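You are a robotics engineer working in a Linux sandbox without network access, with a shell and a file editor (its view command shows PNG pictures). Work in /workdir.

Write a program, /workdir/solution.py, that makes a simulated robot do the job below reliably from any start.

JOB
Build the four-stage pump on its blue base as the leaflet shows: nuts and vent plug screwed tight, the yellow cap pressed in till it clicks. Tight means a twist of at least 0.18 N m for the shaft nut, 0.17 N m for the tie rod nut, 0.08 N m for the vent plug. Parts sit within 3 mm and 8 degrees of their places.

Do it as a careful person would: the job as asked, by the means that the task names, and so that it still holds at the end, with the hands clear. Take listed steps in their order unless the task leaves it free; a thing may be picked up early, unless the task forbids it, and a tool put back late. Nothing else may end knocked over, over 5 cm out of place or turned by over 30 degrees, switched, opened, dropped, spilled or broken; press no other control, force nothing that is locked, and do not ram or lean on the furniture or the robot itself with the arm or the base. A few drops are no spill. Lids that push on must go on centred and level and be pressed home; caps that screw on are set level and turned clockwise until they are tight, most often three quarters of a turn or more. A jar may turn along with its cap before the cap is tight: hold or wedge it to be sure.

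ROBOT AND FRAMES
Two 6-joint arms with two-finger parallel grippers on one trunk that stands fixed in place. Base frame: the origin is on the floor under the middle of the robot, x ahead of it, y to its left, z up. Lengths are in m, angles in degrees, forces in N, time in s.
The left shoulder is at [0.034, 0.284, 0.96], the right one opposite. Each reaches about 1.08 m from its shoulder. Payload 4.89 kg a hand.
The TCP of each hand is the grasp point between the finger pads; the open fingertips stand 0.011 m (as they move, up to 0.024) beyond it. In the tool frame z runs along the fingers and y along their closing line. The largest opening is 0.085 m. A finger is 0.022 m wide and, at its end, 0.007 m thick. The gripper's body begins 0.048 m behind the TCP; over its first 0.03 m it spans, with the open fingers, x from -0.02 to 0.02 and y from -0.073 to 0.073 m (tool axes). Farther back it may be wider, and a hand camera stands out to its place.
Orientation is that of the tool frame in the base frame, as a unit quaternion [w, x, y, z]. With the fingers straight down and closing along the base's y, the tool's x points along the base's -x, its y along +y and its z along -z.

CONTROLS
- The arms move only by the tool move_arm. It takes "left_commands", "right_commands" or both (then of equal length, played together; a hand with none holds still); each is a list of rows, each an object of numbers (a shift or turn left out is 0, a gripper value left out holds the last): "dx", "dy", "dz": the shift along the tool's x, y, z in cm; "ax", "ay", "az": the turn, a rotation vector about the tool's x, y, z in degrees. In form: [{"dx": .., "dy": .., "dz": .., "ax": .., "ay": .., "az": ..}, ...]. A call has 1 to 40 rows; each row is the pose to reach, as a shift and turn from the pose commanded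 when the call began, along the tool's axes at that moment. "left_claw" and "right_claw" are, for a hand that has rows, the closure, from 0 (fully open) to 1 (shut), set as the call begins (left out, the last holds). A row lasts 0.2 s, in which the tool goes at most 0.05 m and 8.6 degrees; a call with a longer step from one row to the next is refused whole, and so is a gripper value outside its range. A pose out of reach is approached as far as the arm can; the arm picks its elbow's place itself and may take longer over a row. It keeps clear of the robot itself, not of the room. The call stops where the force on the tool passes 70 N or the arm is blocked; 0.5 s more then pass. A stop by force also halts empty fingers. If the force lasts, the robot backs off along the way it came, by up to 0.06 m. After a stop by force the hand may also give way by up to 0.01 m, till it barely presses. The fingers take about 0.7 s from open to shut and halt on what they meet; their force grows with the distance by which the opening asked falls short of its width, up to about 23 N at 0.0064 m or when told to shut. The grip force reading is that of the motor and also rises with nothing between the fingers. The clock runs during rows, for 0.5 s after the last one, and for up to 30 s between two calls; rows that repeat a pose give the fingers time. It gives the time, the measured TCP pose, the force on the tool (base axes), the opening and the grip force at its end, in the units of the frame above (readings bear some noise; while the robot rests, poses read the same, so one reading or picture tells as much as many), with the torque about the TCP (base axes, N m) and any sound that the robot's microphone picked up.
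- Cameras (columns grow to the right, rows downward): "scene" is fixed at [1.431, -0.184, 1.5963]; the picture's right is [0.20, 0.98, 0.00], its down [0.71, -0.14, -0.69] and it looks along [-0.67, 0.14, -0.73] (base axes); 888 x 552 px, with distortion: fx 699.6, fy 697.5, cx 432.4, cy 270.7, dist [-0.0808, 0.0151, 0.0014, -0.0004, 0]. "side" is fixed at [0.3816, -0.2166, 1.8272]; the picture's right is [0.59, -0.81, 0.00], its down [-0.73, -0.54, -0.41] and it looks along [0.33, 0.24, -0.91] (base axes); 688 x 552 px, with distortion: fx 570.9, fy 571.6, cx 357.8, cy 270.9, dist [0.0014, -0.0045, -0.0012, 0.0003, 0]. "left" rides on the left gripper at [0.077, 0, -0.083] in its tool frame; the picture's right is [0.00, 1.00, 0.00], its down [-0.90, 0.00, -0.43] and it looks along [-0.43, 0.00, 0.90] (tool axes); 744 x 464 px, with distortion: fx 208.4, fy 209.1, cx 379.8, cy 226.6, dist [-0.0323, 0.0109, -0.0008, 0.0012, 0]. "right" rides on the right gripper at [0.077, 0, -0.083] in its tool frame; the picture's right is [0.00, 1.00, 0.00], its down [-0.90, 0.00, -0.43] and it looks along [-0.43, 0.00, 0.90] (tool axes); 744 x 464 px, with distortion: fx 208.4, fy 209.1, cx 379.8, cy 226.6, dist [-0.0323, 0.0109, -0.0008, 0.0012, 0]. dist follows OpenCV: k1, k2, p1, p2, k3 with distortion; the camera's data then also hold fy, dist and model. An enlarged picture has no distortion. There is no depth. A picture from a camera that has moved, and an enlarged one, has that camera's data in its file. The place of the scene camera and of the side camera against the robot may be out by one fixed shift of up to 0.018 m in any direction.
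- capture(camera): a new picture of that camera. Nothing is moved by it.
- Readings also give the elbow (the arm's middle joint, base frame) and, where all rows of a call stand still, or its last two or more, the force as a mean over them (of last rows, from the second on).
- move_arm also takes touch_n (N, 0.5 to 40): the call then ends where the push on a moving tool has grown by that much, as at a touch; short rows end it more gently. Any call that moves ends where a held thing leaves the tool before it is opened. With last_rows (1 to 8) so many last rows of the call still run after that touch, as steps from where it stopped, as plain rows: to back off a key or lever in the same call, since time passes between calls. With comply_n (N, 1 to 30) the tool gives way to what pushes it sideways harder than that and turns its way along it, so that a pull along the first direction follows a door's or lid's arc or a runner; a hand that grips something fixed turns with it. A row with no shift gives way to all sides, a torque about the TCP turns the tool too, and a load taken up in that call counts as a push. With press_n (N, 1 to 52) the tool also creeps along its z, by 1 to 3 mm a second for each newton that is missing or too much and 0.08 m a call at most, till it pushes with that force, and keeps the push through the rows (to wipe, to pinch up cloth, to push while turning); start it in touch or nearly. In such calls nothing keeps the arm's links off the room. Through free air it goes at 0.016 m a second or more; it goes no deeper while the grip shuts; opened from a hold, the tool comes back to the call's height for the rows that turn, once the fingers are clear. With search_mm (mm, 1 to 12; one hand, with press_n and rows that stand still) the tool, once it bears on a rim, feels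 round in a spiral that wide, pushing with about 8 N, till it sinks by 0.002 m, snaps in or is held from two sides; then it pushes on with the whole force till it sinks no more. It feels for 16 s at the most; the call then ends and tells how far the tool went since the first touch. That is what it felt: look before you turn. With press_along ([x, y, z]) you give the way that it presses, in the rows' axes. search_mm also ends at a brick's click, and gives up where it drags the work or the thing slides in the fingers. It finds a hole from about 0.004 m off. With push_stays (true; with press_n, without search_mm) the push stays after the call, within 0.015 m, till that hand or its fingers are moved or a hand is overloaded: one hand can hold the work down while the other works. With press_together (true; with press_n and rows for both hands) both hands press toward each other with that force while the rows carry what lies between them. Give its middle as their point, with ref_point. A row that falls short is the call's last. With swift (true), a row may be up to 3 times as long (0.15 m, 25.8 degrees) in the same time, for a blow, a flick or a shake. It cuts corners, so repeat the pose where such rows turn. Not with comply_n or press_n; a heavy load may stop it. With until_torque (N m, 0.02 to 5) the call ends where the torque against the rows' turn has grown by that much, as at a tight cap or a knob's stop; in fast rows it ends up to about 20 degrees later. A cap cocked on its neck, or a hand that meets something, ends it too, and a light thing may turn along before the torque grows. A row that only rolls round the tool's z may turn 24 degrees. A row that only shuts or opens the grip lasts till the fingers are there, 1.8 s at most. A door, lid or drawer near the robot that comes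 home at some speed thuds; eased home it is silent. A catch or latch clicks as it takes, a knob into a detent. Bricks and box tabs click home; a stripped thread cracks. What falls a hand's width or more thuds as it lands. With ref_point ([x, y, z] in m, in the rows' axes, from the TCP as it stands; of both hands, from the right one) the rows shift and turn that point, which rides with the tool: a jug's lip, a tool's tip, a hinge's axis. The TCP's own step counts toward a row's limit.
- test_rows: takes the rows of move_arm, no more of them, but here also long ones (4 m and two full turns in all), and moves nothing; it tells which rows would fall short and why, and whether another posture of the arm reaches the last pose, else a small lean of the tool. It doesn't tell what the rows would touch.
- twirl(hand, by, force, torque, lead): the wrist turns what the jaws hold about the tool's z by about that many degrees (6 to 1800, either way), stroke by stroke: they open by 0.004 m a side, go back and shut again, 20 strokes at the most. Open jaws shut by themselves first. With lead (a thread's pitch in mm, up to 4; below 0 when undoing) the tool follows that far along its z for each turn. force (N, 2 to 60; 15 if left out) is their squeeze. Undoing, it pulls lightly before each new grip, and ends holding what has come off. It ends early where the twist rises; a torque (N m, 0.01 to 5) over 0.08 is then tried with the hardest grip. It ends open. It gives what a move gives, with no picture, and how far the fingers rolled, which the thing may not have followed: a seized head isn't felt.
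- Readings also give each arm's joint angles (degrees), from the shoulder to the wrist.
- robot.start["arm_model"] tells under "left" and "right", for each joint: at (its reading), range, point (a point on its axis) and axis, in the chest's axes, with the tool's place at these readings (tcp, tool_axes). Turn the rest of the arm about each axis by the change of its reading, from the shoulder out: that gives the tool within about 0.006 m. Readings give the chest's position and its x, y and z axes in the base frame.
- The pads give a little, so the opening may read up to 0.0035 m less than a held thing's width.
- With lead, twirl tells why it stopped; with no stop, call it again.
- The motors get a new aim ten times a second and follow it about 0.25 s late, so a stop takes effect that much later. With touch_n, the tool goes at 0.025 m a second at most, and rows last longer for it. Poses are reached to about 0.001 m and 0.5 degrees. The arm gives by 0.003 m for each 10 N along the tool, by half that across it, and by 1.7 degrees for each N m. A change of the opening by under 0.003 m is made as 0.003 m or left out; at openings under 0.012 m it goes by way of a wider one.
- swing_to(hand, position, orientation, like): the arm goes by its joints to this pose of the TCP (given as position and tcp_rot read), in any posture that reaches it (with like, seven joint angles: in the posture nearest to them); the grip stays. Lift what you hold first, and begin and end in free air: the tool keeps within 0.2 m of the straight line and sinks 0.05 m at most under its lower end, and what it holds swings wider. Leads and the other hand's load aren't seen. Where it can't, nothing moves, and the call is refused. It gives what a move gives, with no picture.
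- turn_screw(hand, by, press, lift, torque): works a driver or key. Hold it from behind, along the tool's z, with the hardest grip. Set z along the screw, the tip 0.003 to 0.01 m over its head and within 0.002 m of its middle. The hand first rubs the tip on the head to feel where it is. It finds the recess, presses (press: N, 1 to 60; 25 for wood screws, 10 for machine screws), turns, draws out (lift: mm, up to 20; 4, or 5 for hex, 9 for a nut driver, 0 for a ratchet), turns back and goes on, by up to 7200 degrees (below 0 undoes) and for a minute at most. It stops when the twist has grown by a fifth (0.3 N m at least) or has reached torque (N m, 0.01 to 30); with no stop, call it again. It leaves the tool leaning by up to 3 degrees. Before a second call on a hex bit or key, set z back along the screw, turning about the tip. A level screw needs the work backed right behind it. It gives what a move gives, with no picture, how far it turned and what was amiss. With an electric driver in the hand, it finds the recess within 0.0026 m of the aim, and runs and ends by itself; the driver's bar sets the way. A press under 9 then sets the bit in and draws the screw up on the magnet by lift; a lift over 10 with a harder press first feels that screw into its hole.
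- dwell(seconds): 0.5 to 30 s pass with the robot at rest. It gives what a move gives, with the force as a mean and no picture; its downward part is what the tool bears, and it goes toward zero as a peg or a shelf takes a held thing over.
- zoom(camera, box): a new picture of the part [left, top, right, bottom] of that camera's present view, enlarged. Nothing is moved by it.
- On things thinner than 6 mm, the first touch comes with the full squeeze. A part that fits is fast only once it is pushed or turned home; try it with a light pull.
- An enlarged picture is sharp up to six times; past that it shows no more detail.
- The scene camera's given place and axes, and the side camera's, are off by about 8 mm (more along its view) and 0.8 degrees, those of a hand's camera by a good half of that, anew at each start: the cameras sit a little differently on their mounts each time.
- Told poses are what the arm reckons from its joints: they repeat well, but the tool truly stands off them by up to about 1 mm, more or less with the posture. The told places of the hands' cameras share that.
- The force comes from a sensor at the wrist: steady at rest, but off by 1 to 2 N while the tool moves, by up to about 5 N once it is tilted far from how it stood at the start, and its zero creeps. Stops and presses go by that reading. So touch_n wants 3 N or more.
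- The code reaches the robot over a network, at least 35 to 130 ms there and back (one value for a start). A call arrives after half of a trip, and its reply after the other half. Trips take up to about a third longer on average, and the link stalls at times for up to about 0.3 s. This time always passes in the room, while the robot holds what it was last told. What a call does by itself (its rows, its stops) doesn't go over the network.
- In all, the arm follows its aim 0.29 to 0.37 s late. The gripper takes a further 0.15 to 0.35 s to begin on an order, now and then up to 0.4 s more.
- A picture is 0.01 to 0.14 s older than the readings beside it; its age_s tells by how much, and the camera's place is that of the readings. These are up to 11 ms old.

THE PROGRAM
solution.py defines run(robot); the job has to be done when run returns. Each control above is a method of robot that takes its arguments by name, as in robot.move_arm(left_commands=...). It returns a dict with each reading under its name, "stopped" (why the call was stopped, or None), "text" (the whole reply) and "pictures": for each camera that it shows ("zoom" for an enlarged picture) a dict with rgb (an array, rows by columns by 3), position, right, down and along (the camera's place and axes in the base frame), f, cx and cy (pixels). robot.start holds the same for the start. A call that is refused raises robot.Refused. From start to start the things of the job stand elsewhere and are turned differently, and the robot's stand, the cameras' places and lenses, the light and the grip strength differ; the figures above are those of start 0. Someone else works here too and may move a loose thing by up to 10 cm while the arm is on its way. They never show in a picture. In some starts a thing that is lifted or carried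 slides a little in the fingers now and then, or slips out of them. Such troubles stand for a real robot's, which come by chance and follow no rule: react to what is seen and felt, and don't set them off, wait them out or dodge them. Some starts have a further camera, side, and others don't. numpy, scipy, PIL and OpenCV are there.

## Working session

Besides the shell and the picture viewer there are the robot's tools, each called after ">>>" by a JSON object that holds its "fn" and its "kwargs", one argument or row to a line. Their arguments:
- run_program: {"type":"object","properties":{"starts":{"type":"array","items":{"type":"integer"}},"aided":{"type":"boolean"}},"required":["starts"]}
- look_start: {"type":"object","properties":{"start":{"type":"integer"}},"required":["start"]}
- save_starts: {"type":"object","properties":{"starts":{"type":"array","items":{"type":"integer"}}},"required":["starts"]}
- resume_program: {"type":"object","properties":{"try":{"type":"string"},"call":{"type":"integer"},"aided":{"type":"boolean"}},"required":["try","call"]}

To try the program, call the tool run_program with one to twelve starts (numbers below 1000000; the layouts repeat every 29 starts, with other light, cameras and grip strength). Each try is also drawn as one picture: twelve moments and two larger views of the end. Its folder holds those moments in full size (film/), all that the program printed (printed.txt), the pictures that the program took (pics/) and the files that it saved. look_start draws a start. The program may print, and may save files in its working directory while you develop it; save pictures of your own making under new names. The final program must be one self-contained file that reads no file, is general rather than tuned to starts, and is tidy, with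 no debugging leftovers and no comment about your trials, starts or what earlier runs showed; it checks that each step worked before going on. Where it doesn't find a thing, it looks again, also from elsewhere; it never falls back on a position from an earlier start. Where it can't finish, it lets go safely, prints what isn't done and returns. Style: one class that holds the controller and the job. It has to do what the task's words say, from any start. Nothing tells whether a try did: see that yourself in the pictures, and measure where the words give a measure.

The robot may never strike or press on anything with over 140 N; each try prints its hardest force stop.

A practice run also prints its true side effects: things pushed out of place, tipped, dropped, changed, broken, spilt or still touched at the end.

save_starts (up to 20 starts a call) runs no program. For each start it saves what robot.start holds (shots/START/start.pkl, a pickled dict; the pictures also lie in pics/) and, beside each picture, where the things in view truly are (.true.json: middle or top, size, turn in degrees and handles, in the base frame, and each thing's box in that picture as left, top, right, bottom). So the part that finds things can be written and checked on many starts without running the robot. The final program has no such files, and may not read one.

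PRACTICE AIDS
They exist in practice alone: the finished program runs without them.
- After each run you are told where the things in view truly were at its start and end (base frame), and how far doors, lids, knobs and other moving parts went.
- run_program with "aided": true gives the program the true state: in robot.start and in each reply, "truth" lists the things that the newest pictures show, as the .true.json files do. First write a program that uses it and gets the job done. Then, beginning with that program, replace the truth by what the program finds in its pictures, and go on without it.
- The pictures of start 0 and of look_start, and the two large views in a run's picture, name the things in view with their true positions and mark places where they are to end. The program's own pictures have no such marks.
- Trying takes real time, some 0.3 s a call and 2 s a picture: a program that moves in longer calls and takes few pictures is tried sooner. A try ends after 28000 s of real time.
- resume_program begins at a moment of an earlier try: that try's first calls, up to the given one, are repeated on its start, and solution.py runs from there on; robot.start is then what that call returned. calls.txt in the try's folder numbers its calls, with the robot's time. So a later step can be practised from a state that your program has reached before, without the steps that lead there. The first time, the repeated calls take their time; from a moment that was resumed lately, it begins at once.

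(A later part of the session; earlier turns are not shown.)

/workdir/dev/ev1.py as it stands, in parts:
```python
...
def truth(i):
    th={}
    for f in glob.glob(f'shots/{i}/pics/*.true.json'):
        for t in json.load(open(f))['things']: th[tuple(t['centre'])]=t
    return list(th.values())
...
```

```bash
cd /workdir && ls -la . src dev runs | head -100 && cat src/a_head.py
```

```text
.:
total 40
drwxr-xr-x  8 agent agent 4096 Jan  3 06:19 .
drwxr-xr-x 22 root  root  4096 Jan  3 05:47 ..
drwxr-xr-x  2 agent agent 4096 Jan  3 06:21 dev
drwxr-xr-x  2 agent agent 4096 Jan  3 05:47 pics
drwxr-xr-x 18 agent agent 4096 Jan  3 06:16 runs
drwxr-xr-x 22 agent agent 4096 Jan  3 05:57 shots
-rw-r--r--  1 agent agent 6812 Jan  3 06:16 solution.py
drwxr-xr-x  2 agent agent 4096 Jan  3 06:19 src
drwxr-xr-x  3 agent agent 4096 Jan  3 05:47 start0

dev:
total 52
drwxr-xr-x 2 agent agent 4096 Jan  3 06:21 .
drwxr-xr-x 8 agent agent 4096 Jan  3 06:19 ..
-rw-r--r-- 1 agent agent 2648 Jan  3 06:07 ba0.py
-rw-r--r-- 1 agent agent 1818 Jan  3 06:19 ev1.py
-rw-r--r-- 1 agent agent 1203 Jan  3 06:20 ev2.py
-rw-r--r-- 1 agent agent 2048 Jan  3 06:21 ev3.py
-rw-r--r-- 1 agent agent 2427 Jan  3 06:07 exp1.py
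-rw-r--r-- 1 agent agent 1561 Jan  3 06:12 exp2.py
-rw-r--r-- 1 agent agent 1606 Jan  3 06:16 exp3.py
-rw-r--r-- 1 agent agent 2779 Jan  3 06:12 lib0.py
-rw-r--r-- 1 agent agent  744 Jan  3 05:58 mont.py
-rw-r--r-- 1 agent agent 2721 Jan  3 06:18 prof.py
-rw-r--r-- 1 agent agent 1350 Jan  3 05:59 reach.py

runs:
total 72
drwxr-xr-x 18 agent agent 4096 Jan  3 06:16 .
drwxr-xr-x  8 agent agent 4096 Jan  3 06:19 ..
drwxr-xr-x  4 agent agent 4096 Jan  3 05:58 002_start0
drwxr-xr-x  4 agent agent 4096 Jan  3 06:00 003_start0
drwxr-xr-x  4 agent agent 4096 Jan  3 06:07 004_start0
drwxr-xr-x  4 agent agent 4096 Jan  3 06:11 005_start0
drwxr-xr-x  4 agent agent 4096 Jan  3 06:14 006_start0
drwxr-xr-x  4 agent agent 4096 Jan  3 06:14 006_start1
drwxr-xr-x  4 agent agent 4096 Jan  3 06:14 006_start2
drwxr-xr-x  4 agent agent 4096 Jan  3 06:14 006_start4
drwxr-xr-x  4 agent agent 4096 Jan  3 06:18 007_start0
drwxr-xr-x  4 agent agent 4096 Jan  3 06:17 007_start11
drwxr-xr-x  4 agent agent 4096 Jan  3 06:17 007_start12
drwxr-xr-x  4 agent agent 4096 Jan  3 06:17 007_start16
drwxr-xr-x  4 agent agent 4096 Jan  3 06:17 007_start18
drwxr-xr-x  4 agent agent 4096 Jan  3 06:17 007_start3
drwxr-xr-x  4 agent agent 4096 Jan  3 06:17 007_start5
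drwxr-xr-x  4 agent agent 4096 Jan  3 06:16 007_start8

src:
total 28
drwxr-xr-x 2 agent agent  4096 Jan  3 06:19 .
drwxr-xr-x 8 agent agent  4096 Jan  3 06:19 ..
-rw-r--r-- 1 agent agent  5108 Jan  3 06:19 a_head.py
-rw-r--r-- 1 agent agent 10794 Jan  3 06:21 b_view.py
"""Builds the four-stage pump: four times impeller, sleeve and chamber, then the shaft nut, the
discharge head, two tie rod nuts, the vent plug and the cap.

Lengths are in millimetres and angles in degrees; only the calls to the robot convert them.
A pose is a 4 x 4 matrix. A part's frame has its origin under the part's middle and z along its axis.
"""
import itertools
from dataclasses import dataclass
from functools import cached_property

import cv2
import numpy as np
from scipy.optimize import least_squares
from scipy.spatial.transform import Rotation

HANDS = ("left", "right")
SIDE = {"left": 1, "right": -1}
UP = np.array([0.0, 0.0, 1.0])
BENCH = 740.0


@dataclass(frozen=True)
class Kind:
    """The look and the measures of one kind of part."""
    name: str
    colour: str
    radius: float
    height: float
    grip: float    # height of the fingertips over the part's foot when it is held
    face: tuple    # (radius, height) of a ring on the top face that shows the colour
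    rims: tuple    # (radius, height) of the edges that show all round
    skirts: tuple  # (radius, height) of the edges that show on the camera's side alone


IMPELLER = Kind("impeller", "yellow", 23.5, 11, 1.0, (18, 7.3), ((23.5, 7.3), (12, 7.3), (8, 11)), ((23.5, 0),))
SLEEVE = Kind("sleeve", "black", 8.5, 11, 1.2, (6.5, 11), ((8.5, 11),), ((8.5, 0),))
CHAMBER = Kind("chamber", "grey", 30, 25, 7.0, (24.5, 25), ((30, 22), (11, 25)), ())
SHAFT_NUT = Kind("shaft nut", "grey", 13, 14, 2.5, (9, 14), ((13.1, 14), (5.1, 14)), ())
HEAD = Kind("discharge head", "blue", 30, 40, 10.0, (26, 30), ((30, 29),), ((30, 0),))
ROD_NUT = Kind("tie rod nut", "yellow", 11, 14, 2.5, (7.5, 14), ((11.1, 14), (4.1, 14)), ((11.2, 4),))
PLUG = Kind("vent plug", "red", 10, 19, 8.0, (6, 19), ((10.1, 18),), ((10.2, 7),))
CAP = Kind("cap", "yellow", 12, 15, 7.0, (7, 15), ((12, 14),), ((12, 6),))
STEPS = (IMPELLER, SLEEVE, CHAMBER) * 4 + (SHAFT_NUT, HEAD, ROD_NUT, ROD_NUT, PLUG, CAP)
KINDS = tuple(dict.fromkeys(STEPS))

# The pump in its base's frame: the origin on the bench under the shaft, the inlet toward -x.
PLATE = (47.0, 72.0, 10.0)
ROD_Y = 47.0
ROD_TOP = 174.0
SHAFT_TOP = 144.0
VENT = (-18.0, 0.0, 40.0)  # the mouths of the head's two ports, in the head's frame
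PORT = (15.0, 0.0, 38.0)


def pose(position=(0, 0, 0), turn=(0, 0, 0)):
    """The pose with this position and rotation vector."""
    matrix = np.eye(4)
    matrix[:3, :3] = cv2.Rodrigues(np.radians(np.asarray(turn, float)))[0]
    matrix[:3, 3] = position
    return matrix


def upright(position, yaw=0.0):
    return pose(position, (0, 0, yaw))


def shifted(matrix, shift):
    moved = matrix.copy()
    moved[:3, 3] += shift
    return moved


def apply(matrix, points):
    return np.asarray(points, float) @ matrix[:3, :3].T + matrix[:3, 3]


def turn_of(matrix):
    return Rotation.from_matrix(matrix[:3, :3]).as_rotvec(degrees=True)


def yaw_of(matrix):
    return np.degrees(np.arctan2(-matrix[0, 1], matrix[1, 1]))


def tilt_of(matrix):
    return np.degrees(np.arccos(np.clip(matrix[2, 2], -1, 1)))


def wrapped(angle):
    return (angle + 180) % 360 - 180


def apart(a, b):
    """The level distance between two poses."""
    return float(np.linalg.norm(a[:2, 3] - b[:2, 3]))


def ring(radius, height, centre=(0, 0), count=48):
    """Points on a level circle: each row holds a position and the tangent there."""
    angle = (np.arange(count) + 0.5) * 2 * np.pi / count
    cos, sin, zero = np.cos(angle), np.sin(angle), np.zeros(count)
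    return np.c_[centre[0] + radius * cos, centre[1] + radius * sin, zero + height, -sin, cos, zero]


def facing(edges, eye):
    """The edge points whose outer side looks toward the eye."""
    sight = eye - edges[:, :3]
    return edges[np.sum(np.cross(edges[:, 3:], UP) * sight, axis=1) > 0.03 * np.linalg.norm(sight, axis=1)]


def part_edges(kind, eye):
    """The edges of a part that show from the eye, both in the part's frame."""
    edges = [ring(*rim) for rim in kind.rims] + [facing(ring(*skirt), eye) for skirt in kind.skirts]
    if kind is HEAD:
        edges = [edge[np.abs(edge[:, 0]) > 9] for edge in edges]
        edges += [ring(8, VENT[2], VENT, 24), ring(13, PORT[2], PORT, 32)]
        for y in (-ROD_Y, ROD_Y):
            ear = ring(9, 29, (0, y), 24)
            edges += [ear[np.abs(ear[:, 1]) > ROD_Y - 4], ring(4.5, 30, (0, y), 12)]
    return np.vstack(edges)


def base_edges(eye, bare):
    """The edges of the base that show from the eye; a bare base shows its seat and shaft too."""
    x, y, z = PLATE
    corners = np.array([(x, -y, z - 1), (x, y, z - 1), (-x, y, z - 1), (-x, -y, z - 1)])
    edges = []
    for a, b in zip(corners, np.roll(corners, -1, axis=0)):
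        side = np.c_[np.linspace(a, b, 26)[1:-1], np.tile((b - a) / np.linalg.norm(b - a), (24, 1))]
        if len(facing(side, eye)):
            side[:, 2] = 1
        edges.append(side)
    edges += [ring(2.8, ROD_TOP - 1, (0, rod), 16) for rod in (-ROD_Y, ROD_Y)]
    if bare:
        edges += [ring(26.7, 39, count=96), ring(3.8, SHAFT_TOP - 1, count=16)]
    return np.vstack(edges)
```

```bash
cd /workdir && cat src/b_view.py
```

```text
@dataclass(eq=False)
class Part:
    kind: Kind
    pose: np.ndarray
    score: float = 0.0


def sample(image, pixels):
    pixels = pixels.astype(np.float32)
    return cv2.remap(image, pixels[..., 0], pixels[..., 1], cv2.INTER_LINEAR)


class View:
    """One picture without distortion, and what can be measured in it."""

    def __init__(self, picture, camera):
        self.image = cv2.GaussianBlur(picture["rgb"].astype(np.float32), (0, 0), 0.8)
        self.focal = picture["f"]
        self.centre = np.array([picture["cx"], picture["cy"]])
        self.size = np.array(self.image.shape[1::-1])
        self.camera = camera

    @property
    def eye(self):
        return self.camera[:3, 3]

    def project(self, points):
        local = (points - self.eye) @ self.camera[:3, :3]
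        return self.focal * local[..., :2] / np.maximum(local[..., 2:], 1) + self.centre

    def ground(self, pixel, height):
        ray = self.camera[:3, :3] @ np.append((pixel - self.centre) / self.focal, 1)
        return self.eye + ray * (height - self.eye[2]) / min(ray[2], -0.2)

    def shows(self, points, margin=2):
        pixels = self.project(points)
        return np.all((pixels > margin) & (pixels < self.size - 1 - margin), axis=-1)

    @cached_property
    def colours(self):
        """A mask for each colour. Colours are judged against the green mat, which cancels the light."""
        log = np.log(self.image + 6)
        few = log[::4, ::4].reshape(-1, 3)
        green = (2 * few[:, 1] - few[:, 0] - few[:, 2] > 0.2) & (few[:, 1] > few[:, [0, 2]].max(axis=1))
        log -= np.median(few[green] if green.any() else few, axis=0)
        red, light, blue = log[..., 0] - log[..., 1], log[..., 1], log[..., 2] - log[..., 1]
        plain = (red < 0.6) & (blue > 0.03) & (blue - red < 0.25)
        masks = {
            "mat": (np.abs(red) < 0.12) & (np.abs(blue) < 0.14) & (light > -0.8),
            "yellow": (red > 0.1) & (red < 0.95) & (blue < -0.1) & (red - blue > 0.33) & (light > -1.0),
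            "red": (red > 0.65) & (blue > -0.1),
            "blue": blue - red > 0.3,
            "black": (light < -0.5) & (red > 0.08) & plain,
            "grey": (light > -0.45) & (red > 0.12) & plain,
        }
        return {name: mask.astype(np.float32) for name, mask in masks.items()}

    def share(self, colour, points):
        """The share of these points that show the colour."""
        return float(sample(self.colours[colour], self.project(points)[None]).mean())

    def contrast(self, pixels, normals, reach):
        """Edge strength (0 to 1) along each normal, at every pixel from -reach to reach."""
        along = pixels[:, None] + normals[:, None] * np.arange(-reach - 1, reach + 2)[:, None]
        profile = sample(self.image, along)
        level = cv2.blur(profile.mean(axis=2), (9, 1)) + 25
        step = np.linalg.norm(profile[:, 2:] - profile[:, :-2], axis=2) / level[:, 1:-1]
        step *= np.all((along[:, 1:-1] > 2) & (along[:, 1:-1] < self.size - 3), axis=2)
        return step / (step + 0.2)

    def fit(self, edges, start, spans):
        """Lays a model's edges on those of the picture.

        spans tells how far to search in x, y, z and about x, y, z of the model's frame.
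        Returns the pose and the share of the edge points that found an edge.
        """
        spans = np.array(spans, float)
        free = np.flatnonzero(spans)
        edges = edges[self.shows(apply(start, edges[:, :3]))]
        if len(edges) < 20:
            return start, 0.0

        def moved(matrix, amounts):
            change = np.zeros(6)
            change[free] = amounts
            return matrix @ pose(change[:3], change[3:])

        def linearised(matrix):
            pixels = self.project(apply(matrix, edges[:, :3]))
            tangents = self.project(apply(matrix, edges[:, :3] + 0.1 * edges[:, 3:])) - pixels
            normals = tangents[:, ::-1] * (1, -1) / (np.linalg.norm(tangents, axis=1, keepdims=True) + 1e-9)
            shifts = [self.project(apply(moved(matrix, nudge), edges[:, :3])) - pixels
                      for nudge in 0.1 * np.eye(len(free))]
            return pixels, normals, 10 * np.sum(np.array(shifts) * normals, axis=2).T

        found, spans = start, spans[free]
        count = {1: 41, 2: 25, 3: 15, 4: 9}.get(len(free), 5)
        while True:
            pixels, normals, slope = linearised(found)
            sweep = np.abs(slope) @ spans
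            reach, slack = int(sweep.max()) + 2, float(np.median(sweep)) / (count - 1)
            strength = cv2.dilate(self.contrast(pixels, normals, reach), np.ones((1, 2 * int(slack / 2) + 1)))
            strength = cv2.GaussianBlur(strength, (0, 1), max(0.5, slack / 2))
            grid = np.stack(np.meshgrid(*[np.linspace(-s, s, count) for s in spans]), -1).reshape(-1, len(free))
            columns = np.rint(grid @ slope.T).astype(int) + reach
            found = moved(found, grid[strength[np.arange(len(edges)), columns].sum(axis=1).argmax()])
            spans = spans * min(0.6, 3.5 / (count - 1))
            if slack < 1.2:
                break
        tolerance = max(1.2, 0.45 * self.focal / np.linalg.norm(found[:3, 3] - self.eye))
        reach = int(2 * tolerance) + 2
        rows, offsets = np.arange(len(edges)), np.arange(1 - reach, reach)
        for _ in range(4):
            pixels, normals, slope = linearised(found)
            strength = self.contrast(pixels, normals, reach)
            before, middle, after = strength[:, :-2], strength[:, 1:-1], strength[:, 2:]
            peaks = middle * (middle >= before) * (middle > after)
            best = (peaks * np.exp(-0.25 * (offsets / tolerance) ** 2)).argmax(axis=1)
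            a, b, c = before[rows, best], middle[rows, best], after[rows, best]
            miss = offsets[best] + np.clip(0.5 * (c - a) / np.maximum(2 * b - a - c, 1e-6), -0.5, 0.5)
            weight = np.minimum(peaks[rows, best], 0.5) / (1 + (miss / tolerance) ** 2)
            weighted = slope * weight[:, None]
            change = np.linalg.solve(weighted.T @ weighted + 0.05 * np.eye(len(free)), weighted.T @ (miss * weight))
            found = moved(found, change)
        return found, float(np.mean((peaks[rows, best] > 0.25) & (np.abs(miss) < tolerance)))

    def fit_part(self, kind, start, spans):
        edges = part_edges(kind, apply(np.linalg.inv(start), self.eye))
        found, support = self.fit(edges, start, spans)
        return Part(kind, found, support * self.likeness(kind, found))

    def likeness(self, kind, where):
        """How well the colours suit a part at this pose (0 to 1): its face, its middle and its surroundings."""
        def share(radius, height):
            return self.share(kind.colour, apply(where, ring(radius, height)[:, :3]))

        face = min(1.0, share(*kind.face) / (0.55 if kind is HEAD else 0.8))
        alone = min(1.0, 2 * (1 - share(kind.radius + 3, kind.face[1])))
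        if kind in (ROD_NUT, SHAFT_NUT, CAP):
            middle, around = (sample(self.image, self.project(apply(where, ring(radius, kind.face[1])[:, :3]))[None])
                              for radius in (1.5, kind.face[0]))
            bored = np.percentile(middle[..., 1], 20) < 0.75 * np.median(around[..., 1])
            face *= bored != (kind is CAP)
        return face * alone

    def fit_base(self, start, spans, bare):
        return self.fit(base_edges(apply(np.linalg.inv(start), self.eye), bare), start, spans)

    def blobs(self, colour, radius, height):
        """The middles of patches of a colour that are about this wide, on the level plane at this height."""
        corners = [self.ground(self.size * corner, height)[:2] for corner in ((0, 0), (0, 1), (1, 0), (1, 1))]
        low, high = np.maximum(np.min(corners, 0), (450, -900)), np.minimum(np.max(corners, 0), (1300, 900))
        cell = radius / 6
        if np.any(high - low < 2 * cell):
            return []
        points = np.stack(np.meshgrid(*map(np.arange, low, high, (cell, cell)), [height]), -1)[:, :, 0]
        distance = np.hypot(*np.mgrid[-12:13, -12:13])
        inner, outer = distance <= 6, (distance > 9) & (distance <= 12)
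        mask = sample(self.colours[colour], self.project(points))
        response = cv2.filter2D(mask, -1, inner / inner.sum() - outer / outer.sum())
        response = cv2.GaussianBlur(response, (0, 0), 1.5)
        return points[(response > 0.33) & (response == cv2.dilate(response, np.ones((9, 9))))]

    def find_base(self, bench):
        """The pose of the bare base and its score."""
        fits = [(None, 0.0)]
        for seat in self.blobs("grey", 27, bench + 39):
            if self.share("blue", seat + ring(33, -3)[:, :3]) < 0.6:
                continue
            for yaw in range(0, 180, 30):
                found, score = self.fit_base(upright((*seat[:2], bench), yaw), (6, 6, 0, 0, 0, 16), True)
                found, score = self.fit_base(found, (3, 3, 10, 0, 0, 1), True)
                inlet = np.array([(-57, y, 33) for y in range(-6, 7)])
                found = max((found, found @ upright((0, 0, 0), 180)), key=lambda base: max(
                    self.share("yellow", apply(base, inlet + (x, 0, 0))) for x in range(-4, 5)))
                if self.shows(apply(found, ring(70, 10)[:, :3])).all():
                    fits.append((found, score))
        return max(fits, key=lambda fit: fit[1])

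    def covers(self, part, point):
        """Whether the line of sight to the point passes through the part."""
        middles = [part.pose[:3, 3] + height * UP for height in (0, part.kind.height)]
        return any(np.linalg.norm(self.ground(self.project(point), middle[2]) - middle) < part.kind.radius
                   for middle in middles)

    def find_parts(self, bench, kinds=KINDS):
        """The parts that stand upright on the mat."""
        found = []
        for kind in sorted(kinds, key=lambda kind: -kind.radius):
            for blob in self.blobs(kind.colour, kind.radius, bench + 0.8 * kind.face[1]):
                if any(self.covers(part, blob) for part in found):
                    continue
                if self.share("mat", blob + ring(kind.radius + 16, 0)[:, :3]) < 0.2:
                    continue
                foot, span = (*blob[:2], bench), 3 + kind.radius / 5
                if kind is HEAD:
                    part = max((self.fit_part(kind, upright(foot, yaw), (14, 14, 0, 0, 0, 16))
                                for yaw in range(0, 360, 30)), key=lambda fit: fit.score)
                else:
                    part = self.fit_part(kind, upright(foot), (span, span, 0, 0, 0, 0))
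                if part.score > 0.45 and self.shows(apply(part.pose, ring(kind.radius, kind.face[1])[:, :3])).all():
                    found.append(part)
        return found
```

```bash
cd /workdir && cat dev/lib0.py; echo ------; cat dev/ev1.py; echo ------; cat dev/ev3.py; echo -----; cat solution.py | head -150
```

```text
import numpy as np, pickle, time, cv2
from scipy.spatial.transform import Rotation as Rot
DOWN=np.diag([-1.,1,-1])
def Rz(a): return Rot.from_euler('z',a,degrees=True).as_matrix()
def Ry(a): return Rot.from_euler('y',a,degrees=True).as_matrix()
def ori(yaw,lean=0): return Rz(yaw)@Ry(-lean)@DOWN
class B:
    def __init__(s,robot):
        s.r=robot; s.st=dict(robot.start); s.shots=[]; s.cmd={}
    def call(s,name,show=False,**k):
        t=time.time(); o=getattr(s.r,name)(**k); s.st.update(o)
        extra=[l for l in o['text'].split('\n') if not l.startswith(('left_','right_','chest','t:','right joints','left joints'))]
        print('#',name,round(time.time()-t,2),'t',s.st.get('t'),extra,list(o.get('pictures',{})))
        if show: print(o['text'])
        return o
    def pose(s,h):
        q=s.st[h+'_tcp_rot']; return np.array(s.st[h+'_position']),Rot.from_quat(q[1:]+q[:1]).as_matrix()
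    def go(s,h,p,R=None,claw=None,step=.04,hold=0,**k):
        p0,R0=s.cmd.get(h) or s.pose(h); R=R0 if R is None else R
        d=R0.T@(np.array(p)-p0); w=Rot.from_matrix(R0.T@R).as_rotvec(degrees=True)
        n=int(max(1,np.ceil(np.linalg.norm(d)/step),np.ceil(np.linalg.norm(w)/8)))
        rows=[dict(zip(('dx','dy','dz','ax','ay','az'),map(float,np.r_[d*100,w]*min(1,(i+1)/n)))) for i in range(n+hold)]
        k[h+'_commands']=rows
        if claw is not None:k[h+'_claw']=claw
        o=s.call('move_arm',**k); p1,R1=s.pose(h); s.cmd[h]=(np.r_[p[0],p[1],p1[2]],R) if (o['stopped'] or 'press_n' in k) else (np.array(p),R)
        if o['stopped'] and 'measured one' in o['stopped']: s.cmd[h]=None
        print('   ',h,np.round(p1,4),'err',np.round((p1-p)*1e3,1),np.round(Rot.from_matrix(R.T@R1).as_rotvec(degrees=True),2),'F',o[h+'_force'],'T',o[h+'_wrist_torque'],'gap',o[h+'_finger_gap'],o[h+'_gripper_force'])
        return o
    def cam(s,h):
        p,R=s.pose(h); a=np.radians(25.5)
        Rc=np.array([[0,1,0],[-np.cos(a),0,-np.sin(a)],[-np.sin(a),0,np.cos(a)]]).T
        return p+R@[.077,0,-.083],R@Rc
    def zoom(s,c,P,mag,tag=''):
        if c in('left','right'): pos,R=s.cam(c); f,cx,cy,W,H=208.4,379.8,226.6,744,464
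        else:
            p=s.r.start['pictures'][c]; pos=p['position'];R=np.array([p['right'],p['down'],p['along']]).T;f,cx,cy=p['f'],p['cx'],p['cy'];H,W=p['rgb'].shape[:2]
        q=R.T@(np.array(P)-pos); u,v=f*q[0]/q[2]+cx,f*q[1]/q[2]+cy
        w,hh=W/mag/2,H/mag/2; u=np.clip(u,w,W-w);v=np.clip(v,hh,H-hh)
        o=s.call('zoom',camera=c,box=[int(u-w),int(v-hh),int(u+w),int(v+hh)])
        pic=dict(o['pictures']['zoom']); pic['tag']=tag; pic['cam']=c; pic['st']={k:v for k,v in s.st.items() if k.startswith(('left_','right_'))}
        s.shots.append(pic); return pic
    def save(s): pickle.dump(s.shots,open('shots.pkl','wb'))
------
import sys,pickle,glob,json,time
exec(open('src/a_head.py').read()+open('src/b_view.py').read())
def told(c):
    M=np.eye(4);M[:3,:3]=Rotation.from_matrix(np.array([c['right'],c['down'],c['along']]).T).as_matrix();M[:3,3]=np.array(c['position'])*1e3;return M
def truth(i):
    th={}
    for f in glob.glob(f'shots/{i}/pics/*.true.json'):
        for t in json.load(open(f))['things']: th[tuple(t['centre'])]=t
    return list(th.values())
if __name__=='__main__':
  from collections import defaultdict
  G=defaultdict(list);F=defaultdict(list);M=defaultdict(list)
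  for i in (0,3,5,8,11,12,16,18):
    T=truth(i)
    for j,c in enumerate(pickle.load(open(f'runs/007_start{i}/shots.pkl','rb'))):
        if c['tag']!='survey':continue
        v=View(c,told(c));t0=time.time();ps=v.find_parts(740);t1=time.time()
        b,s=v.find_base(740)
        if b is not None: print(i,j,'base',b[:3,3].round(1),yaw_of(b).round(1),round(s,2),round(t1-t0,2),round(time.time()-t1,2))
        for p in ps:
            t=min(T,key=lambda t:np.linalg.norm(np.array(t['centre'][:2])*1e3-p.pose[:2,3])); d=np.linalg.norm(np.array(t['centre'][:2])*1e3-p.pose[:2,3])
            if d<20 and p.kind.name in t['name']: G[p.kind.name].append(p.score)
            elif d>20 and p.kind in(CAP,PLUG): G[p.kind.name].append(p.score)
            else: F[p.kind.name,t['name'] if d<35 else '-'].append(p.score)
        for t in T:
            P=np.array(t['centre'])*1e3
            if v.shows(P+ring(t['size'][0]*500+10,0)[:,:3]).all() and not any(p.kind.name in t['name'] and np.linalg.norm(P[:2]-p.pose[:2,3])<20 for p in ps): M[t['name']].append((i,j))
  for k,x in G.items():print('good',k,len(x),np.percentile(x,[0,10,50,100]).round(2))
  for k,x in F.items():print('false',k,len(x),np.percentile(x,[0,50,90,100]).round(2))
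  print(dict(M))
------
from ev1 import *
def tcp(c):
    h=c['cam'];q=c['st'][h+'_tcp_rot'];M=np.eye(4);M[:3,:3]=Rotation.from_quat(q[1:]+q[:1]).as_matrix();M[:3,3]=np.array(c['st'][h+'_position'])*1e3;return M
for i in (0,3,5,8,11,12,16,18):
  S=pickle.load(open(f'runs/007_start{i}/shots.pkl','rb'));T=truth(i)
  for h in HANDS:
    cs=[c for c in S if c['cam']==h and c['tag']=='survey']; X=np.eye(4)
    for it in range(2):
        marks=[];obs=[]
        for c in cs:
            v=View(c,told(c)@X)
            for p in v.find_parts(740):
                if p.score<.65: continue
                k=next((k for k,m in enumerate(marks) if m.kind is p.kind and apart(m.pose,p.pose)<25),None)
                if k is None: marks.append(p);k=len(marks)-1
                obs.append((c,v,k,v.project(apply(p.pose,(0,0,p.kind.face[1])))))
        def res(x):
            r=[];X=pose(x[:3],x[3:6])
            for c,v,k,uv in obs:
                v.camera=told(c)@X; r.append(v.ground(uv,740+marks[k].kind.face[1])[:2])
            r=np.array(r);ks=np.array([o[2] for o in obs]); res.m=[r[ks==k].mean(0) for k in range(len(marks))]
            return np.r_[(r-np.array(res.m)[ks]).ravel()/.2,x[:3]/4,x[3:]/.4]
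        s=least_squares(res,np.zeros(6),loss='soft_l1');X=pose(s.x[:3],s.x[3:])
    e=np.array([min((m-np.array(t['centre'][:2])*1e3 for t in T),key=np.linalg.norm) for m in res.m]);e=e[np.abs(e).max(1)<5]
    c=[c for c in S if c['cam']==h and c['tag']=='fingers'][0]
    N=np.mean([np.linalg.inv(tcp(d))@told(d) for d in cs],0)
    v=View(c,N@X)
    ed=np.vstack([np.c_[np.full(20,11),sg*np.linspace(10,15,20),np.full(20,22.),np.tile((0,1,0),(20,1))] for sg in(1,-1)]+[np.c_[np.full(20,11),np.full(20,sg*16.),np.linspace(12,21,20),np.tile((0,0,1),(20,1))] for sg in(1,-1)])
    f,sc=v.fit(ed,np.eye(4),(0,1,4,0,0,0))
    print(i,h,len(obs),len(marks),s.x.round(2),'sd',np.sqrt(np.diag(np.linalg.inv(s.jac.T@s.jac))).round(2),'rms',(s.fun[:-6].std()*.2).round(2),'err',e.mean(0).round(1),e.std(0).round(1),'fing',f[1:3,3].round(2),round(sc,2))
print(N.round(4))
-----
import numpy as np, pickle, time, cv2
from scipy.spatial.transform import Rotation as Rot
DOWN=np.diag([-1.,1,-1])
def Rz(a): return Rot.from_euler('z',a,degrees=True).as_matrix()
def Ry(a): return Rot.from_euler('y',a,degrees=True).as_matrix()
def ori(yaw,lean=0): return Rz(yaw)@Ry(-lean)@DOWN
class B:
    def __init__(s,robot):
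        s.r=robot; s.st=dict(robot.start); s.shots=[]; s.cmd={}
    def call(s,name,show=False,**k):
        t=time.time(); o=getattr(s.r,name)(**k); s.st.update(o)
        extra=[l for l in o['text'].split('\n') if not l.startswith(('left_','right_','chest','t:','right joints','left joints'))]
        print('#',name,round(time.time()-t,2),'t',s.st.get('t'),extra,list(o.get('pictures',{})))
        if show: print(o['text'])
        return o
    def pose(s,h):
        q=s.st[h+'_tcp_rot']; return np.array(s.st[h+'_position']),Rot.from_quat(q[1:]+q[:1]).as_matrix()
    def go(s,h,p,R=None,claw=None,step=.04,hold=0,**k):
        p0,R0=s.cmd.get(h) or s.pose(h); R=R0 if R is None else R
        d=R0.T@(np.array(p)-p0); w=Rot.from_matrix(R0.T@R).as_rotvec(degrees=True)
        n=int(max(1,np.ceil(np.linalg.norm(d)/step),np.ceil(np.linalg.norm(w)/8)))
        rows=[dict(zip(('dx','dy','dz','ax','ay','az'),map(float,np.r_[d*100,w]*min(1,(i+1)/n)))) for i in range(n+hold)]
        k[h+'_commands']=rows
        if claw is not None:k[h+'_claw']=claw
        o=s.call('move_arm',**k); p1,R1=s.pose(h); s.cmd[h]=(np.r_[p[0],p[1],p1[2]],R) if (o['stopped'] or 'press_n' in k) else (np.array(p),R)
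        if o['stopped'] and 'measured one' in o['stopped']: s.cmd[h]=None
        print('   ',h,np.round(p1,4),'err',np.round((p1-p)*1e3,1),np.round(Rot.from_matrix(R.T@R1).as_rotvec(degrees=True),2),'F',o[h+'_force'],'T',o[h+'_wrist_torque'],'gap',o[h+'_finger_gap'],o[h+'_gripper_force'])
        return o
    def cam(s,h):
        p,R=s.pose(h); a=np.radians(25.5)
        Rc=np.array([[0,1,0],[-np.cos(a),0,-np.sin(a)],[-np.sin(a),0,np.cos(a)]]).T
        return p+R@[.077,0,-.083],R@Rc
    def zoom(s,c,P,mag,tag=''):
        if c in('left','right'): pos,R=s.cam(c); f,cx,cy,W,H=208.4,379.8,226.6,744,464
        else:
            p=s.r.start['pictures'][c]; pos=p['position'];R=np.array([p['right'],p['down'],p['along']]).T;f,cx,cy=p['f'],p['cx'],p['cy'];H,W=p['rgb'].shape[:2]
        q=R.T@(np.array(P)-pos); u,v=f*q[0]/q[2]+cx,f*q[1]/q[2]+cy
        w,hh=W/mag/2,H/mag/2; u=np.clip(u,w,W-w);v=np.clip(v,hh,H-hh)
        o=s.call('zoom',camera=c,box=[int(u-w),int(v-hh),int(u+w),int(v+hh)])
        pic=dict(o['pictures']['zoom']); pic['tag']=tag; pic['cam']=c; pic['st']={k:v for k,v in s.st.items() if k.startswith(('left_','right_'))}
        s.shots.append(pic); return pic
    def save(s): pickle.dump(s.shots,open('shots.pkl','wb'))
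Z=np.array([0,0,1.]); C=np.array([.8354,-.0503,.74])
def tipL(w): return np.interp(w,[0,.016,.047,.06,.085],[.0244,.0242,.0216,.019,.011])
def opn(w): return max(0,1-(w+.016)/.085)
def gp(p,w,tz,yaw,lean):
    R=ori(yaw,lean); x=min(.008,.011*lean/30)
    return p+Z*(tz+(.011-x)*np.sin(np.radians(lean)))-R@[x,0,tipL(w)],R
def pick(b,h,xy,w,tz,yaw=0,lean=0,up=.21):
    p=np.r_[xy,.74]; g,R=gp(p,w,tz,yaw,lean); sh=np.array([.06,.42 if h=='left' else -.42,0]); r=(g-sh)*[1,1,0]
    hi=sh+r*min(1,.85/np.linalg.norm(r))+(.74+up)*Z
    b.go(h,hi,R,claw=opn(w)); b.go(h,g+.04*Z); b.zoom(h,p,4,'above'); b.go(h,g,step=.02); b.go(h,g,claw=1,hold=2); b.zoom(h,p+.005*Z,3,'closed'); b.go(h,g+.04*Z); b.go(h,hi)
def put(b,h,xy,w,tz,yaw=0,lean=0):
    p=np.r_[xy,.74]; g,R=gp(p,w,tz,yaw,lean)
    b.go(h,g+.19*Z,R); b.go(h,g+.01*Z); b.go(h,g-.003*Z,touch_n=3,step=.002); b.go(h,b.cmd[h][0],claw=opn(w),hold=2); b.go(h,g+.2*Z)
def relay(b,h,xy,w,tz,yaw=0,lean=0):
    S=(.70,-.02); pick(b,h,xy,w,tz,yaw,lean); put(b,h,S,w,tz,0,lean)
    if h=='left': b.go(h,[.65,.35,.96],ori(0))
    return S
def stage(b,w,tz,seat):
    h='right'; gz=tz+tipL(w)
    b.go(h,C+.215*Z,ori(90)); b.go(h,C+(.149+gz)*Z)
    b.go(h,C+max(.098,seat+gz-.003)*Z,touch_n=6,step=.004)
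    b.go(h,b.cmd[h][0],claw=opn(w),hold=2); b.go(h,C+.215*Z); b.zoom(h,C+seat*Z,4,'after')
def run(robot):
    b=B(robot); b.go('left',[.65,.35,.96],ori(0))
    imp=[('',(.661,-.101),0,0),('left',(.833,.173),0,0),('left',(.795,.344),0,0),('left',(1.017,.356),0,30)]
    slv=[('',(.654,.002),0,0),('left',(.654,.332),0,0),('left',(.908,.159),0,0),('right',(.978,-.003),25,24)]
    chm=[('',(.798,-.182),45,0),('',(.73,-.308),0,0),('',(.787,-.491),90,0),('left',(.936,.081),-20,8)]
    for i in range(4):
        for (h,xy,yaw,lean),w,tz,seat in ((imp[i],.047,.0008,.041),(slv[i],.017,.002,.052),(chm[i],.06,.010,.037)):
            print('PART',i,w)
            if h: xy=relay(b,h,xy,w,tz,yaw,lean); yaw=90
            pick(b,'right',xy,w,tz,yaw); stage(b,w,tz,seat+.022*i)
    print('NUT'); h='right'
    xy=relay(b,'left',(.813,.08),.026,.002,-90); pick(b,h,xy,.026,.003,90); gz=.003+tipL(.026)
    b.go(h,C+.215*Z,ori(90)); b.go(h,C+(.149+gz)*Z); b.zoom(h,C+.15*Z,4,'nut'); b.zoom('scene',C+.14*Z,6)
    b.go(h,C+(.125+gz)*Z,touch_n=4,step=.002); b.zoom('scene',C+.14*Z,6)
    b.save()
    b.call('twirl',hand=h,by=720,lead=1.25,torque=.22,show=True);b.zoom('scene',C+.14*Z,6)
import io,contextlib
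def box(b,h,bx,tag):
    o=b.call('zoom',camera=h,box=bx); pic=dict(o['pictures']['zoom']); pic['tag']=tag; pic['cam']=h; pic['st']={k:v for k,v in b.st.items() if k.startswith(('left_','right_'))}; b.shots.append(pic)
def run(robot):
  with contextlib.redirect_stdout(io.StringIO()) as f:
    b=B(robot)
    b.go('right',[.55,-.55,1.03],ori(0))
    for h,s in (('left',1),('right',-1)):
        for x,y,z,yaw,lean in ((.72,.25,1.0,-80,0),(.72,.25,1.0,60,0),(.70,.10,1.02,0,0),(.86,.14,1.02,-10,15),(.88,.48,1.02,0,15),(.70,.50,1.02,0,0)):
            b.go(h,[x,y*s,z],ori(yaw*s,lean),claw=.8); box(b,h,[194,14,566,246],'survey')
        box(b,h,[318,211,442,289],'fingers')
        b.go(h,[.55,.55*s,1.03],ori(0))
    if abs(robot.start['left_position'][1]-.1762)<1e-3:
        for n,h,xy,yaw in (('cap','right',(.7306,-.1128),20),('imp','right',(.661,-.101),20),('slv','right',(.654,.002),20),('nut','right',(.696,.062),0),('chm','right',(.73,-.308),0),('head','right',(.89,-.264),0),('plug','right',(.9523,-.3377),20),('snut','left',(.813,.08),-45)):
            p=np.r_[xy,.748]
            if h=='left': b.go('right',[.55,-.55,1.03],ori(0))
            b.go(h,p+Rz(yaw)@[-.04,0,.23],ori(yaw),claw=0)
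            b.go(h,p+Rz(yaw)@[0,0,.07],ori(yaw)); b.zoom(h,p+(n=='head')*.02*Z,3.2 if n=='head' else 5.9,n)
            b.go(h,p+Rz(yaw)@[-.0,0,.065],ori(yaw,45)); b.zoom(h,p+(n=='head')*.015*Z,3.2 if n=='head' else 5.9,n+'_s')
            b.go(h,p+Rz(yaw)@[-.04,0,.23],ori(yaw))
    b.save()
  print([l[:200] for l in f.getvalue().split('\n') if 'reach' in l or 'stopped' in l])
```

View /workdir/start0/pics/000_scene.png

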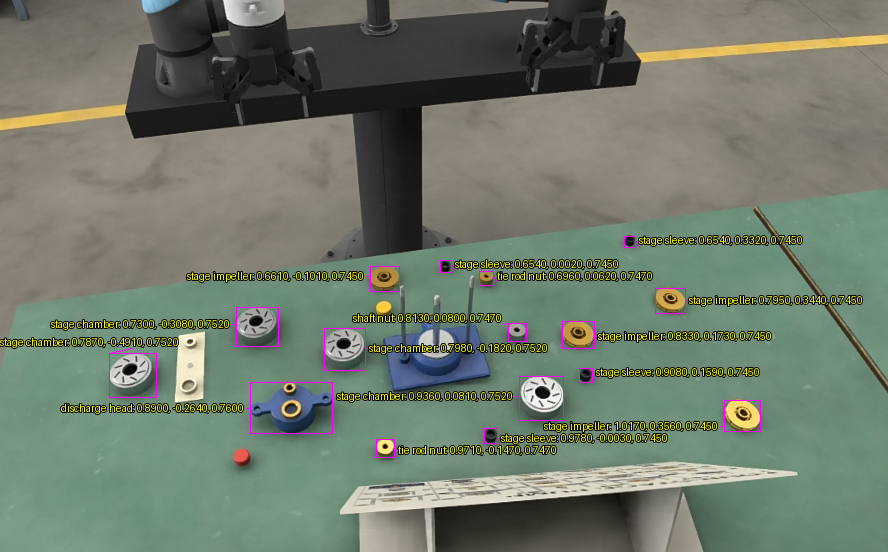

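```bash
cd /workdir && ls shots/4 shots/4/pics && python3 -c "
import sys;sys.path.insert(0,'dev')
from ev1 import *
for t in sorted(truth(4),key=lambda t:t['name']): print(t['name'],t['centre'],t.get('yaw'))
s=pickle.load(open('shots/4/start.pkl','rb'))
print({k:v for k,v in s.items() if k not in('pictures','text')})
"; cat dev/reach.py; ls runs/006_start4 runs/006_start4/film
```

```text
shots/4:
pics
start.pkl

shots/4/pics:
000_left.json
000_left.png
000_left.true.json
000_right.json
000_right.png
000_right.true.json
000_scene.json
000_scene.png
000_scene.true.json
000_side.json
000_side.png
000_side.true.json
discharge head [0.652, -0.155, 0.76] -94.0
shaft nut [0.678, 0.382, 0.747] 160.0
stage chamber [0.692, 0.031, 0.752] -46.0
stage chamber [0.704, -0.346, 0.752] 49.0
stage chamber [0.809, -0.09, 0.752] -112.0
stage chamber [0.908, -0.237, 0.752] -120.0
stage impeller [0.788, 0.337, 0.745] 126.0
stage impeller [0.682, 0.32, 0.745] -178.0
stage impeller [0.724, 0.212, 0.745] 79.0
stage impeller [0.886, 0.34, 0.745] 30.0
stage sleeve [0.75, 0.535, 0.745] 144.0
stage sleeve [0.742, 0.405, 0.745] 129.0
stage sleeve [0.679, 0.134, 0.745] 145.0
stage sleeve [0.636, 0.428, 0.745] 4.0
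tie rod nut [0.652, 0.234, 0.747] -86.0
tie rod nut [0.89, 0.224, 0.747] 156.0
{'stopped': None, 't': 0.0, 'left_position': [0.6368, 0.3736, 1.0192], 'left_tcp_rot': [0.0, 0.0, 1.0, 0.0], 'left_force': [0.0, 0.0, 0.0], 'left_wrist_torque': [0.0, 0.0, 0.0], 'left_finger_gap': 0.0853, 'left_gripper_force': 0.1, 'left_joint angles': [-8.8, 12.0, 0.0, 95.0, 106.9, 90.0, -8.8], 'left_elbow': [0.148, 0.427, 1.376], 'right_position': [0.5134, -0.2251, 1.0331], 'right_tcp_rot': [0.0, 0.001, 1.0, 0.0], 'right_force': [0.0, 0.0, 0.0], 'right_wrist_torque': [0.0, 0.0, 0.0], 'right_finger_gap': 0.0853, 'right_gripper_force': 0.0, 'right_joint angles': [7.5, -0.2, 0.0, 106.5, 106.3, 90.0, 7.6], 'right_elbow': [0.058, -0.4133, 1.385], 'chest position': [-0.0002, 0.0, 0.9599], 'chest axes': [[1.0, -0.0002, 0.0], [0.0002, 1.0, 0.0], [0.0, 0.0, 1.0]], 'arm_model': {'left': {'at': [-8.8, 11.95, 0.0, 95.01, 106.94, 89.97, -8.79], 'range': [[-170.0, 170.0], [-95.0, 112.0], [0.0, 0.0], [2.0, 164.0], [-66.0, 273.0], [-170.0, 170.0], [-175.0, 175.0]], 'point': [[0.06, 0.42, 0.0], [0.0811, 0.2836, 0.0], [0.0811, 0.2836, 0.0], [0.1481, 0.4266, 0.4158], [0.5186, 0.4839, 0.3014], [0.538, 0.3584, 0.3014], [0.6368, 0.3737, 0.2013]], 'axis': [[0.0, 0.0, -1.0], [-0.153, 0.9882, 0.0], [0.0, 0.0, 0.0], [-0.153, 0.9882, 0.0], [0.153, -0.9882, 0.0], [0.9882, 0.153, -0.0005], [0.0004, 0.0005, 1.0]], 'slides': [False, False, False, False, False, False, False], 'tcp': [0.6367, 0.3736, 0.0593], 'tool_axes': [[-1.0, -0.0003, 0.0004], [-0.0003, 1.0, -0.0005], [-0.0004, -0.0005, -1.0]]}, 'right': {'at': [7.53, -0.19, 0.0, 106.48, 106.33, 89.96, 7.59], 'range': [[-170.0, 170.0], [-95.0, 112.0], [0.0, 0.0], [2.0, 164.0], [-66.0, 273.0], [-170.0, 170.0], [-175.0, 175.0]], 'point': [[0.06, -0.42, 0.0], [0.0419, -0.2832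, 0.0], [0.0419, -0.2832, 0.0], [0.0577, -0.4132, 0.425], [0.4307, -0.3639, 0.315], [0.4141, -0.238, 0.315], [0.5133, -0.2249, 0.215]], 'axis': [[0.0, 0.0, 1.0], [-0.1311, 0.9914, 0.0], [0.0, 0.0, 0.0], [-0.1311, 0.9914, 0.0], [0.1311, -0.9914, 0.0], [-0.9914, -0.1311, -0.0005], [0.0005, 0.0007, -1.0]], 'slides': [False, False, False, False, False, False, False], 'tcp': [0.5133, -0.2248, 0.073], 'tool_axes': [[-1.0, 0.0011, -0.0005], [0.0011, 1.0, 0.0007], [0.0005, 0.0007, -1.0]]}}}
import pickle,json,glob,numpy as np,cv2
for i in range(20):
    s=pickle.load(open(f'shots/{i}/start.pkl','rb'))
    th={}
    for f in glob.glob(f'shots/{i}/pics/*.true.json'):
        for t in json.load(open(f))['things']: th[tuple(t['centre'])]=t
    est=[]
    for c in ['scene','side']:
        p=s['pictures'][c]; im=p['rgb'].astype(float)
        R=np.array([p['right'],p['down'],p['along']]).T
        m=((im[...,2]>1.25*im[...,1])&(im[...,2]>1.3*im[...,0])&(im[...,2]>40)).astype(np.uint8)
        n,l,st,ce=cv2.connectedComponentsWithStats(m)
        best=None
        for k in range(1,n):
            u,v=st[k,0]+st[k,2]/2,st[k,1]+st[k,3]/2
            d=R@[(u-p['cx'])/p['f'],(v-p['cy'])/p['f'],1]; P=p['position']+d*(0.745-p['position'][2])/d[2]
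            if .6<P[0]<1.0 and abs(P[1])<.3 and (best is None or st[k,4]>best[0]): best=(st[k,4],P)
        if best: est.append(best[1][:2])
    b=est[0]
    D=lambda c:(np.hypot(c[0]-.06,c[1]-.42),np.hypot(c[0]-.06,c[1]+.42))
    cs=np.array(list(th))[:,:2]; rs=np.array([t['size'][1]/2 for t in th.values()])
    gap=np.linalg.norm(cs[:,None]-cs,axis=2)-rs-rs[:,None]+np.eye(16)
    print(i,np.round(est,3).tolist(),np.round(D(b),3),'mingap',gap.min().round(3),s['arm_model']['left']['point'][0],[(t['name'].split()[-1],round(float(min(D(c))),3)) for c,t in th.items() if min(D(c))>.915])
runs/006_start4:
calls.txt
film
film.png
pics
printed.txt
solution.py

runs/006_start4/film:
00_0s.png
01_11s.png
02_24s.png
03_35s.png
04_41s.png
05_56s.png
06_65s.png
07_79s.png
08_85s.png
09_99s.png
10_111s.png
11_121s.png
```

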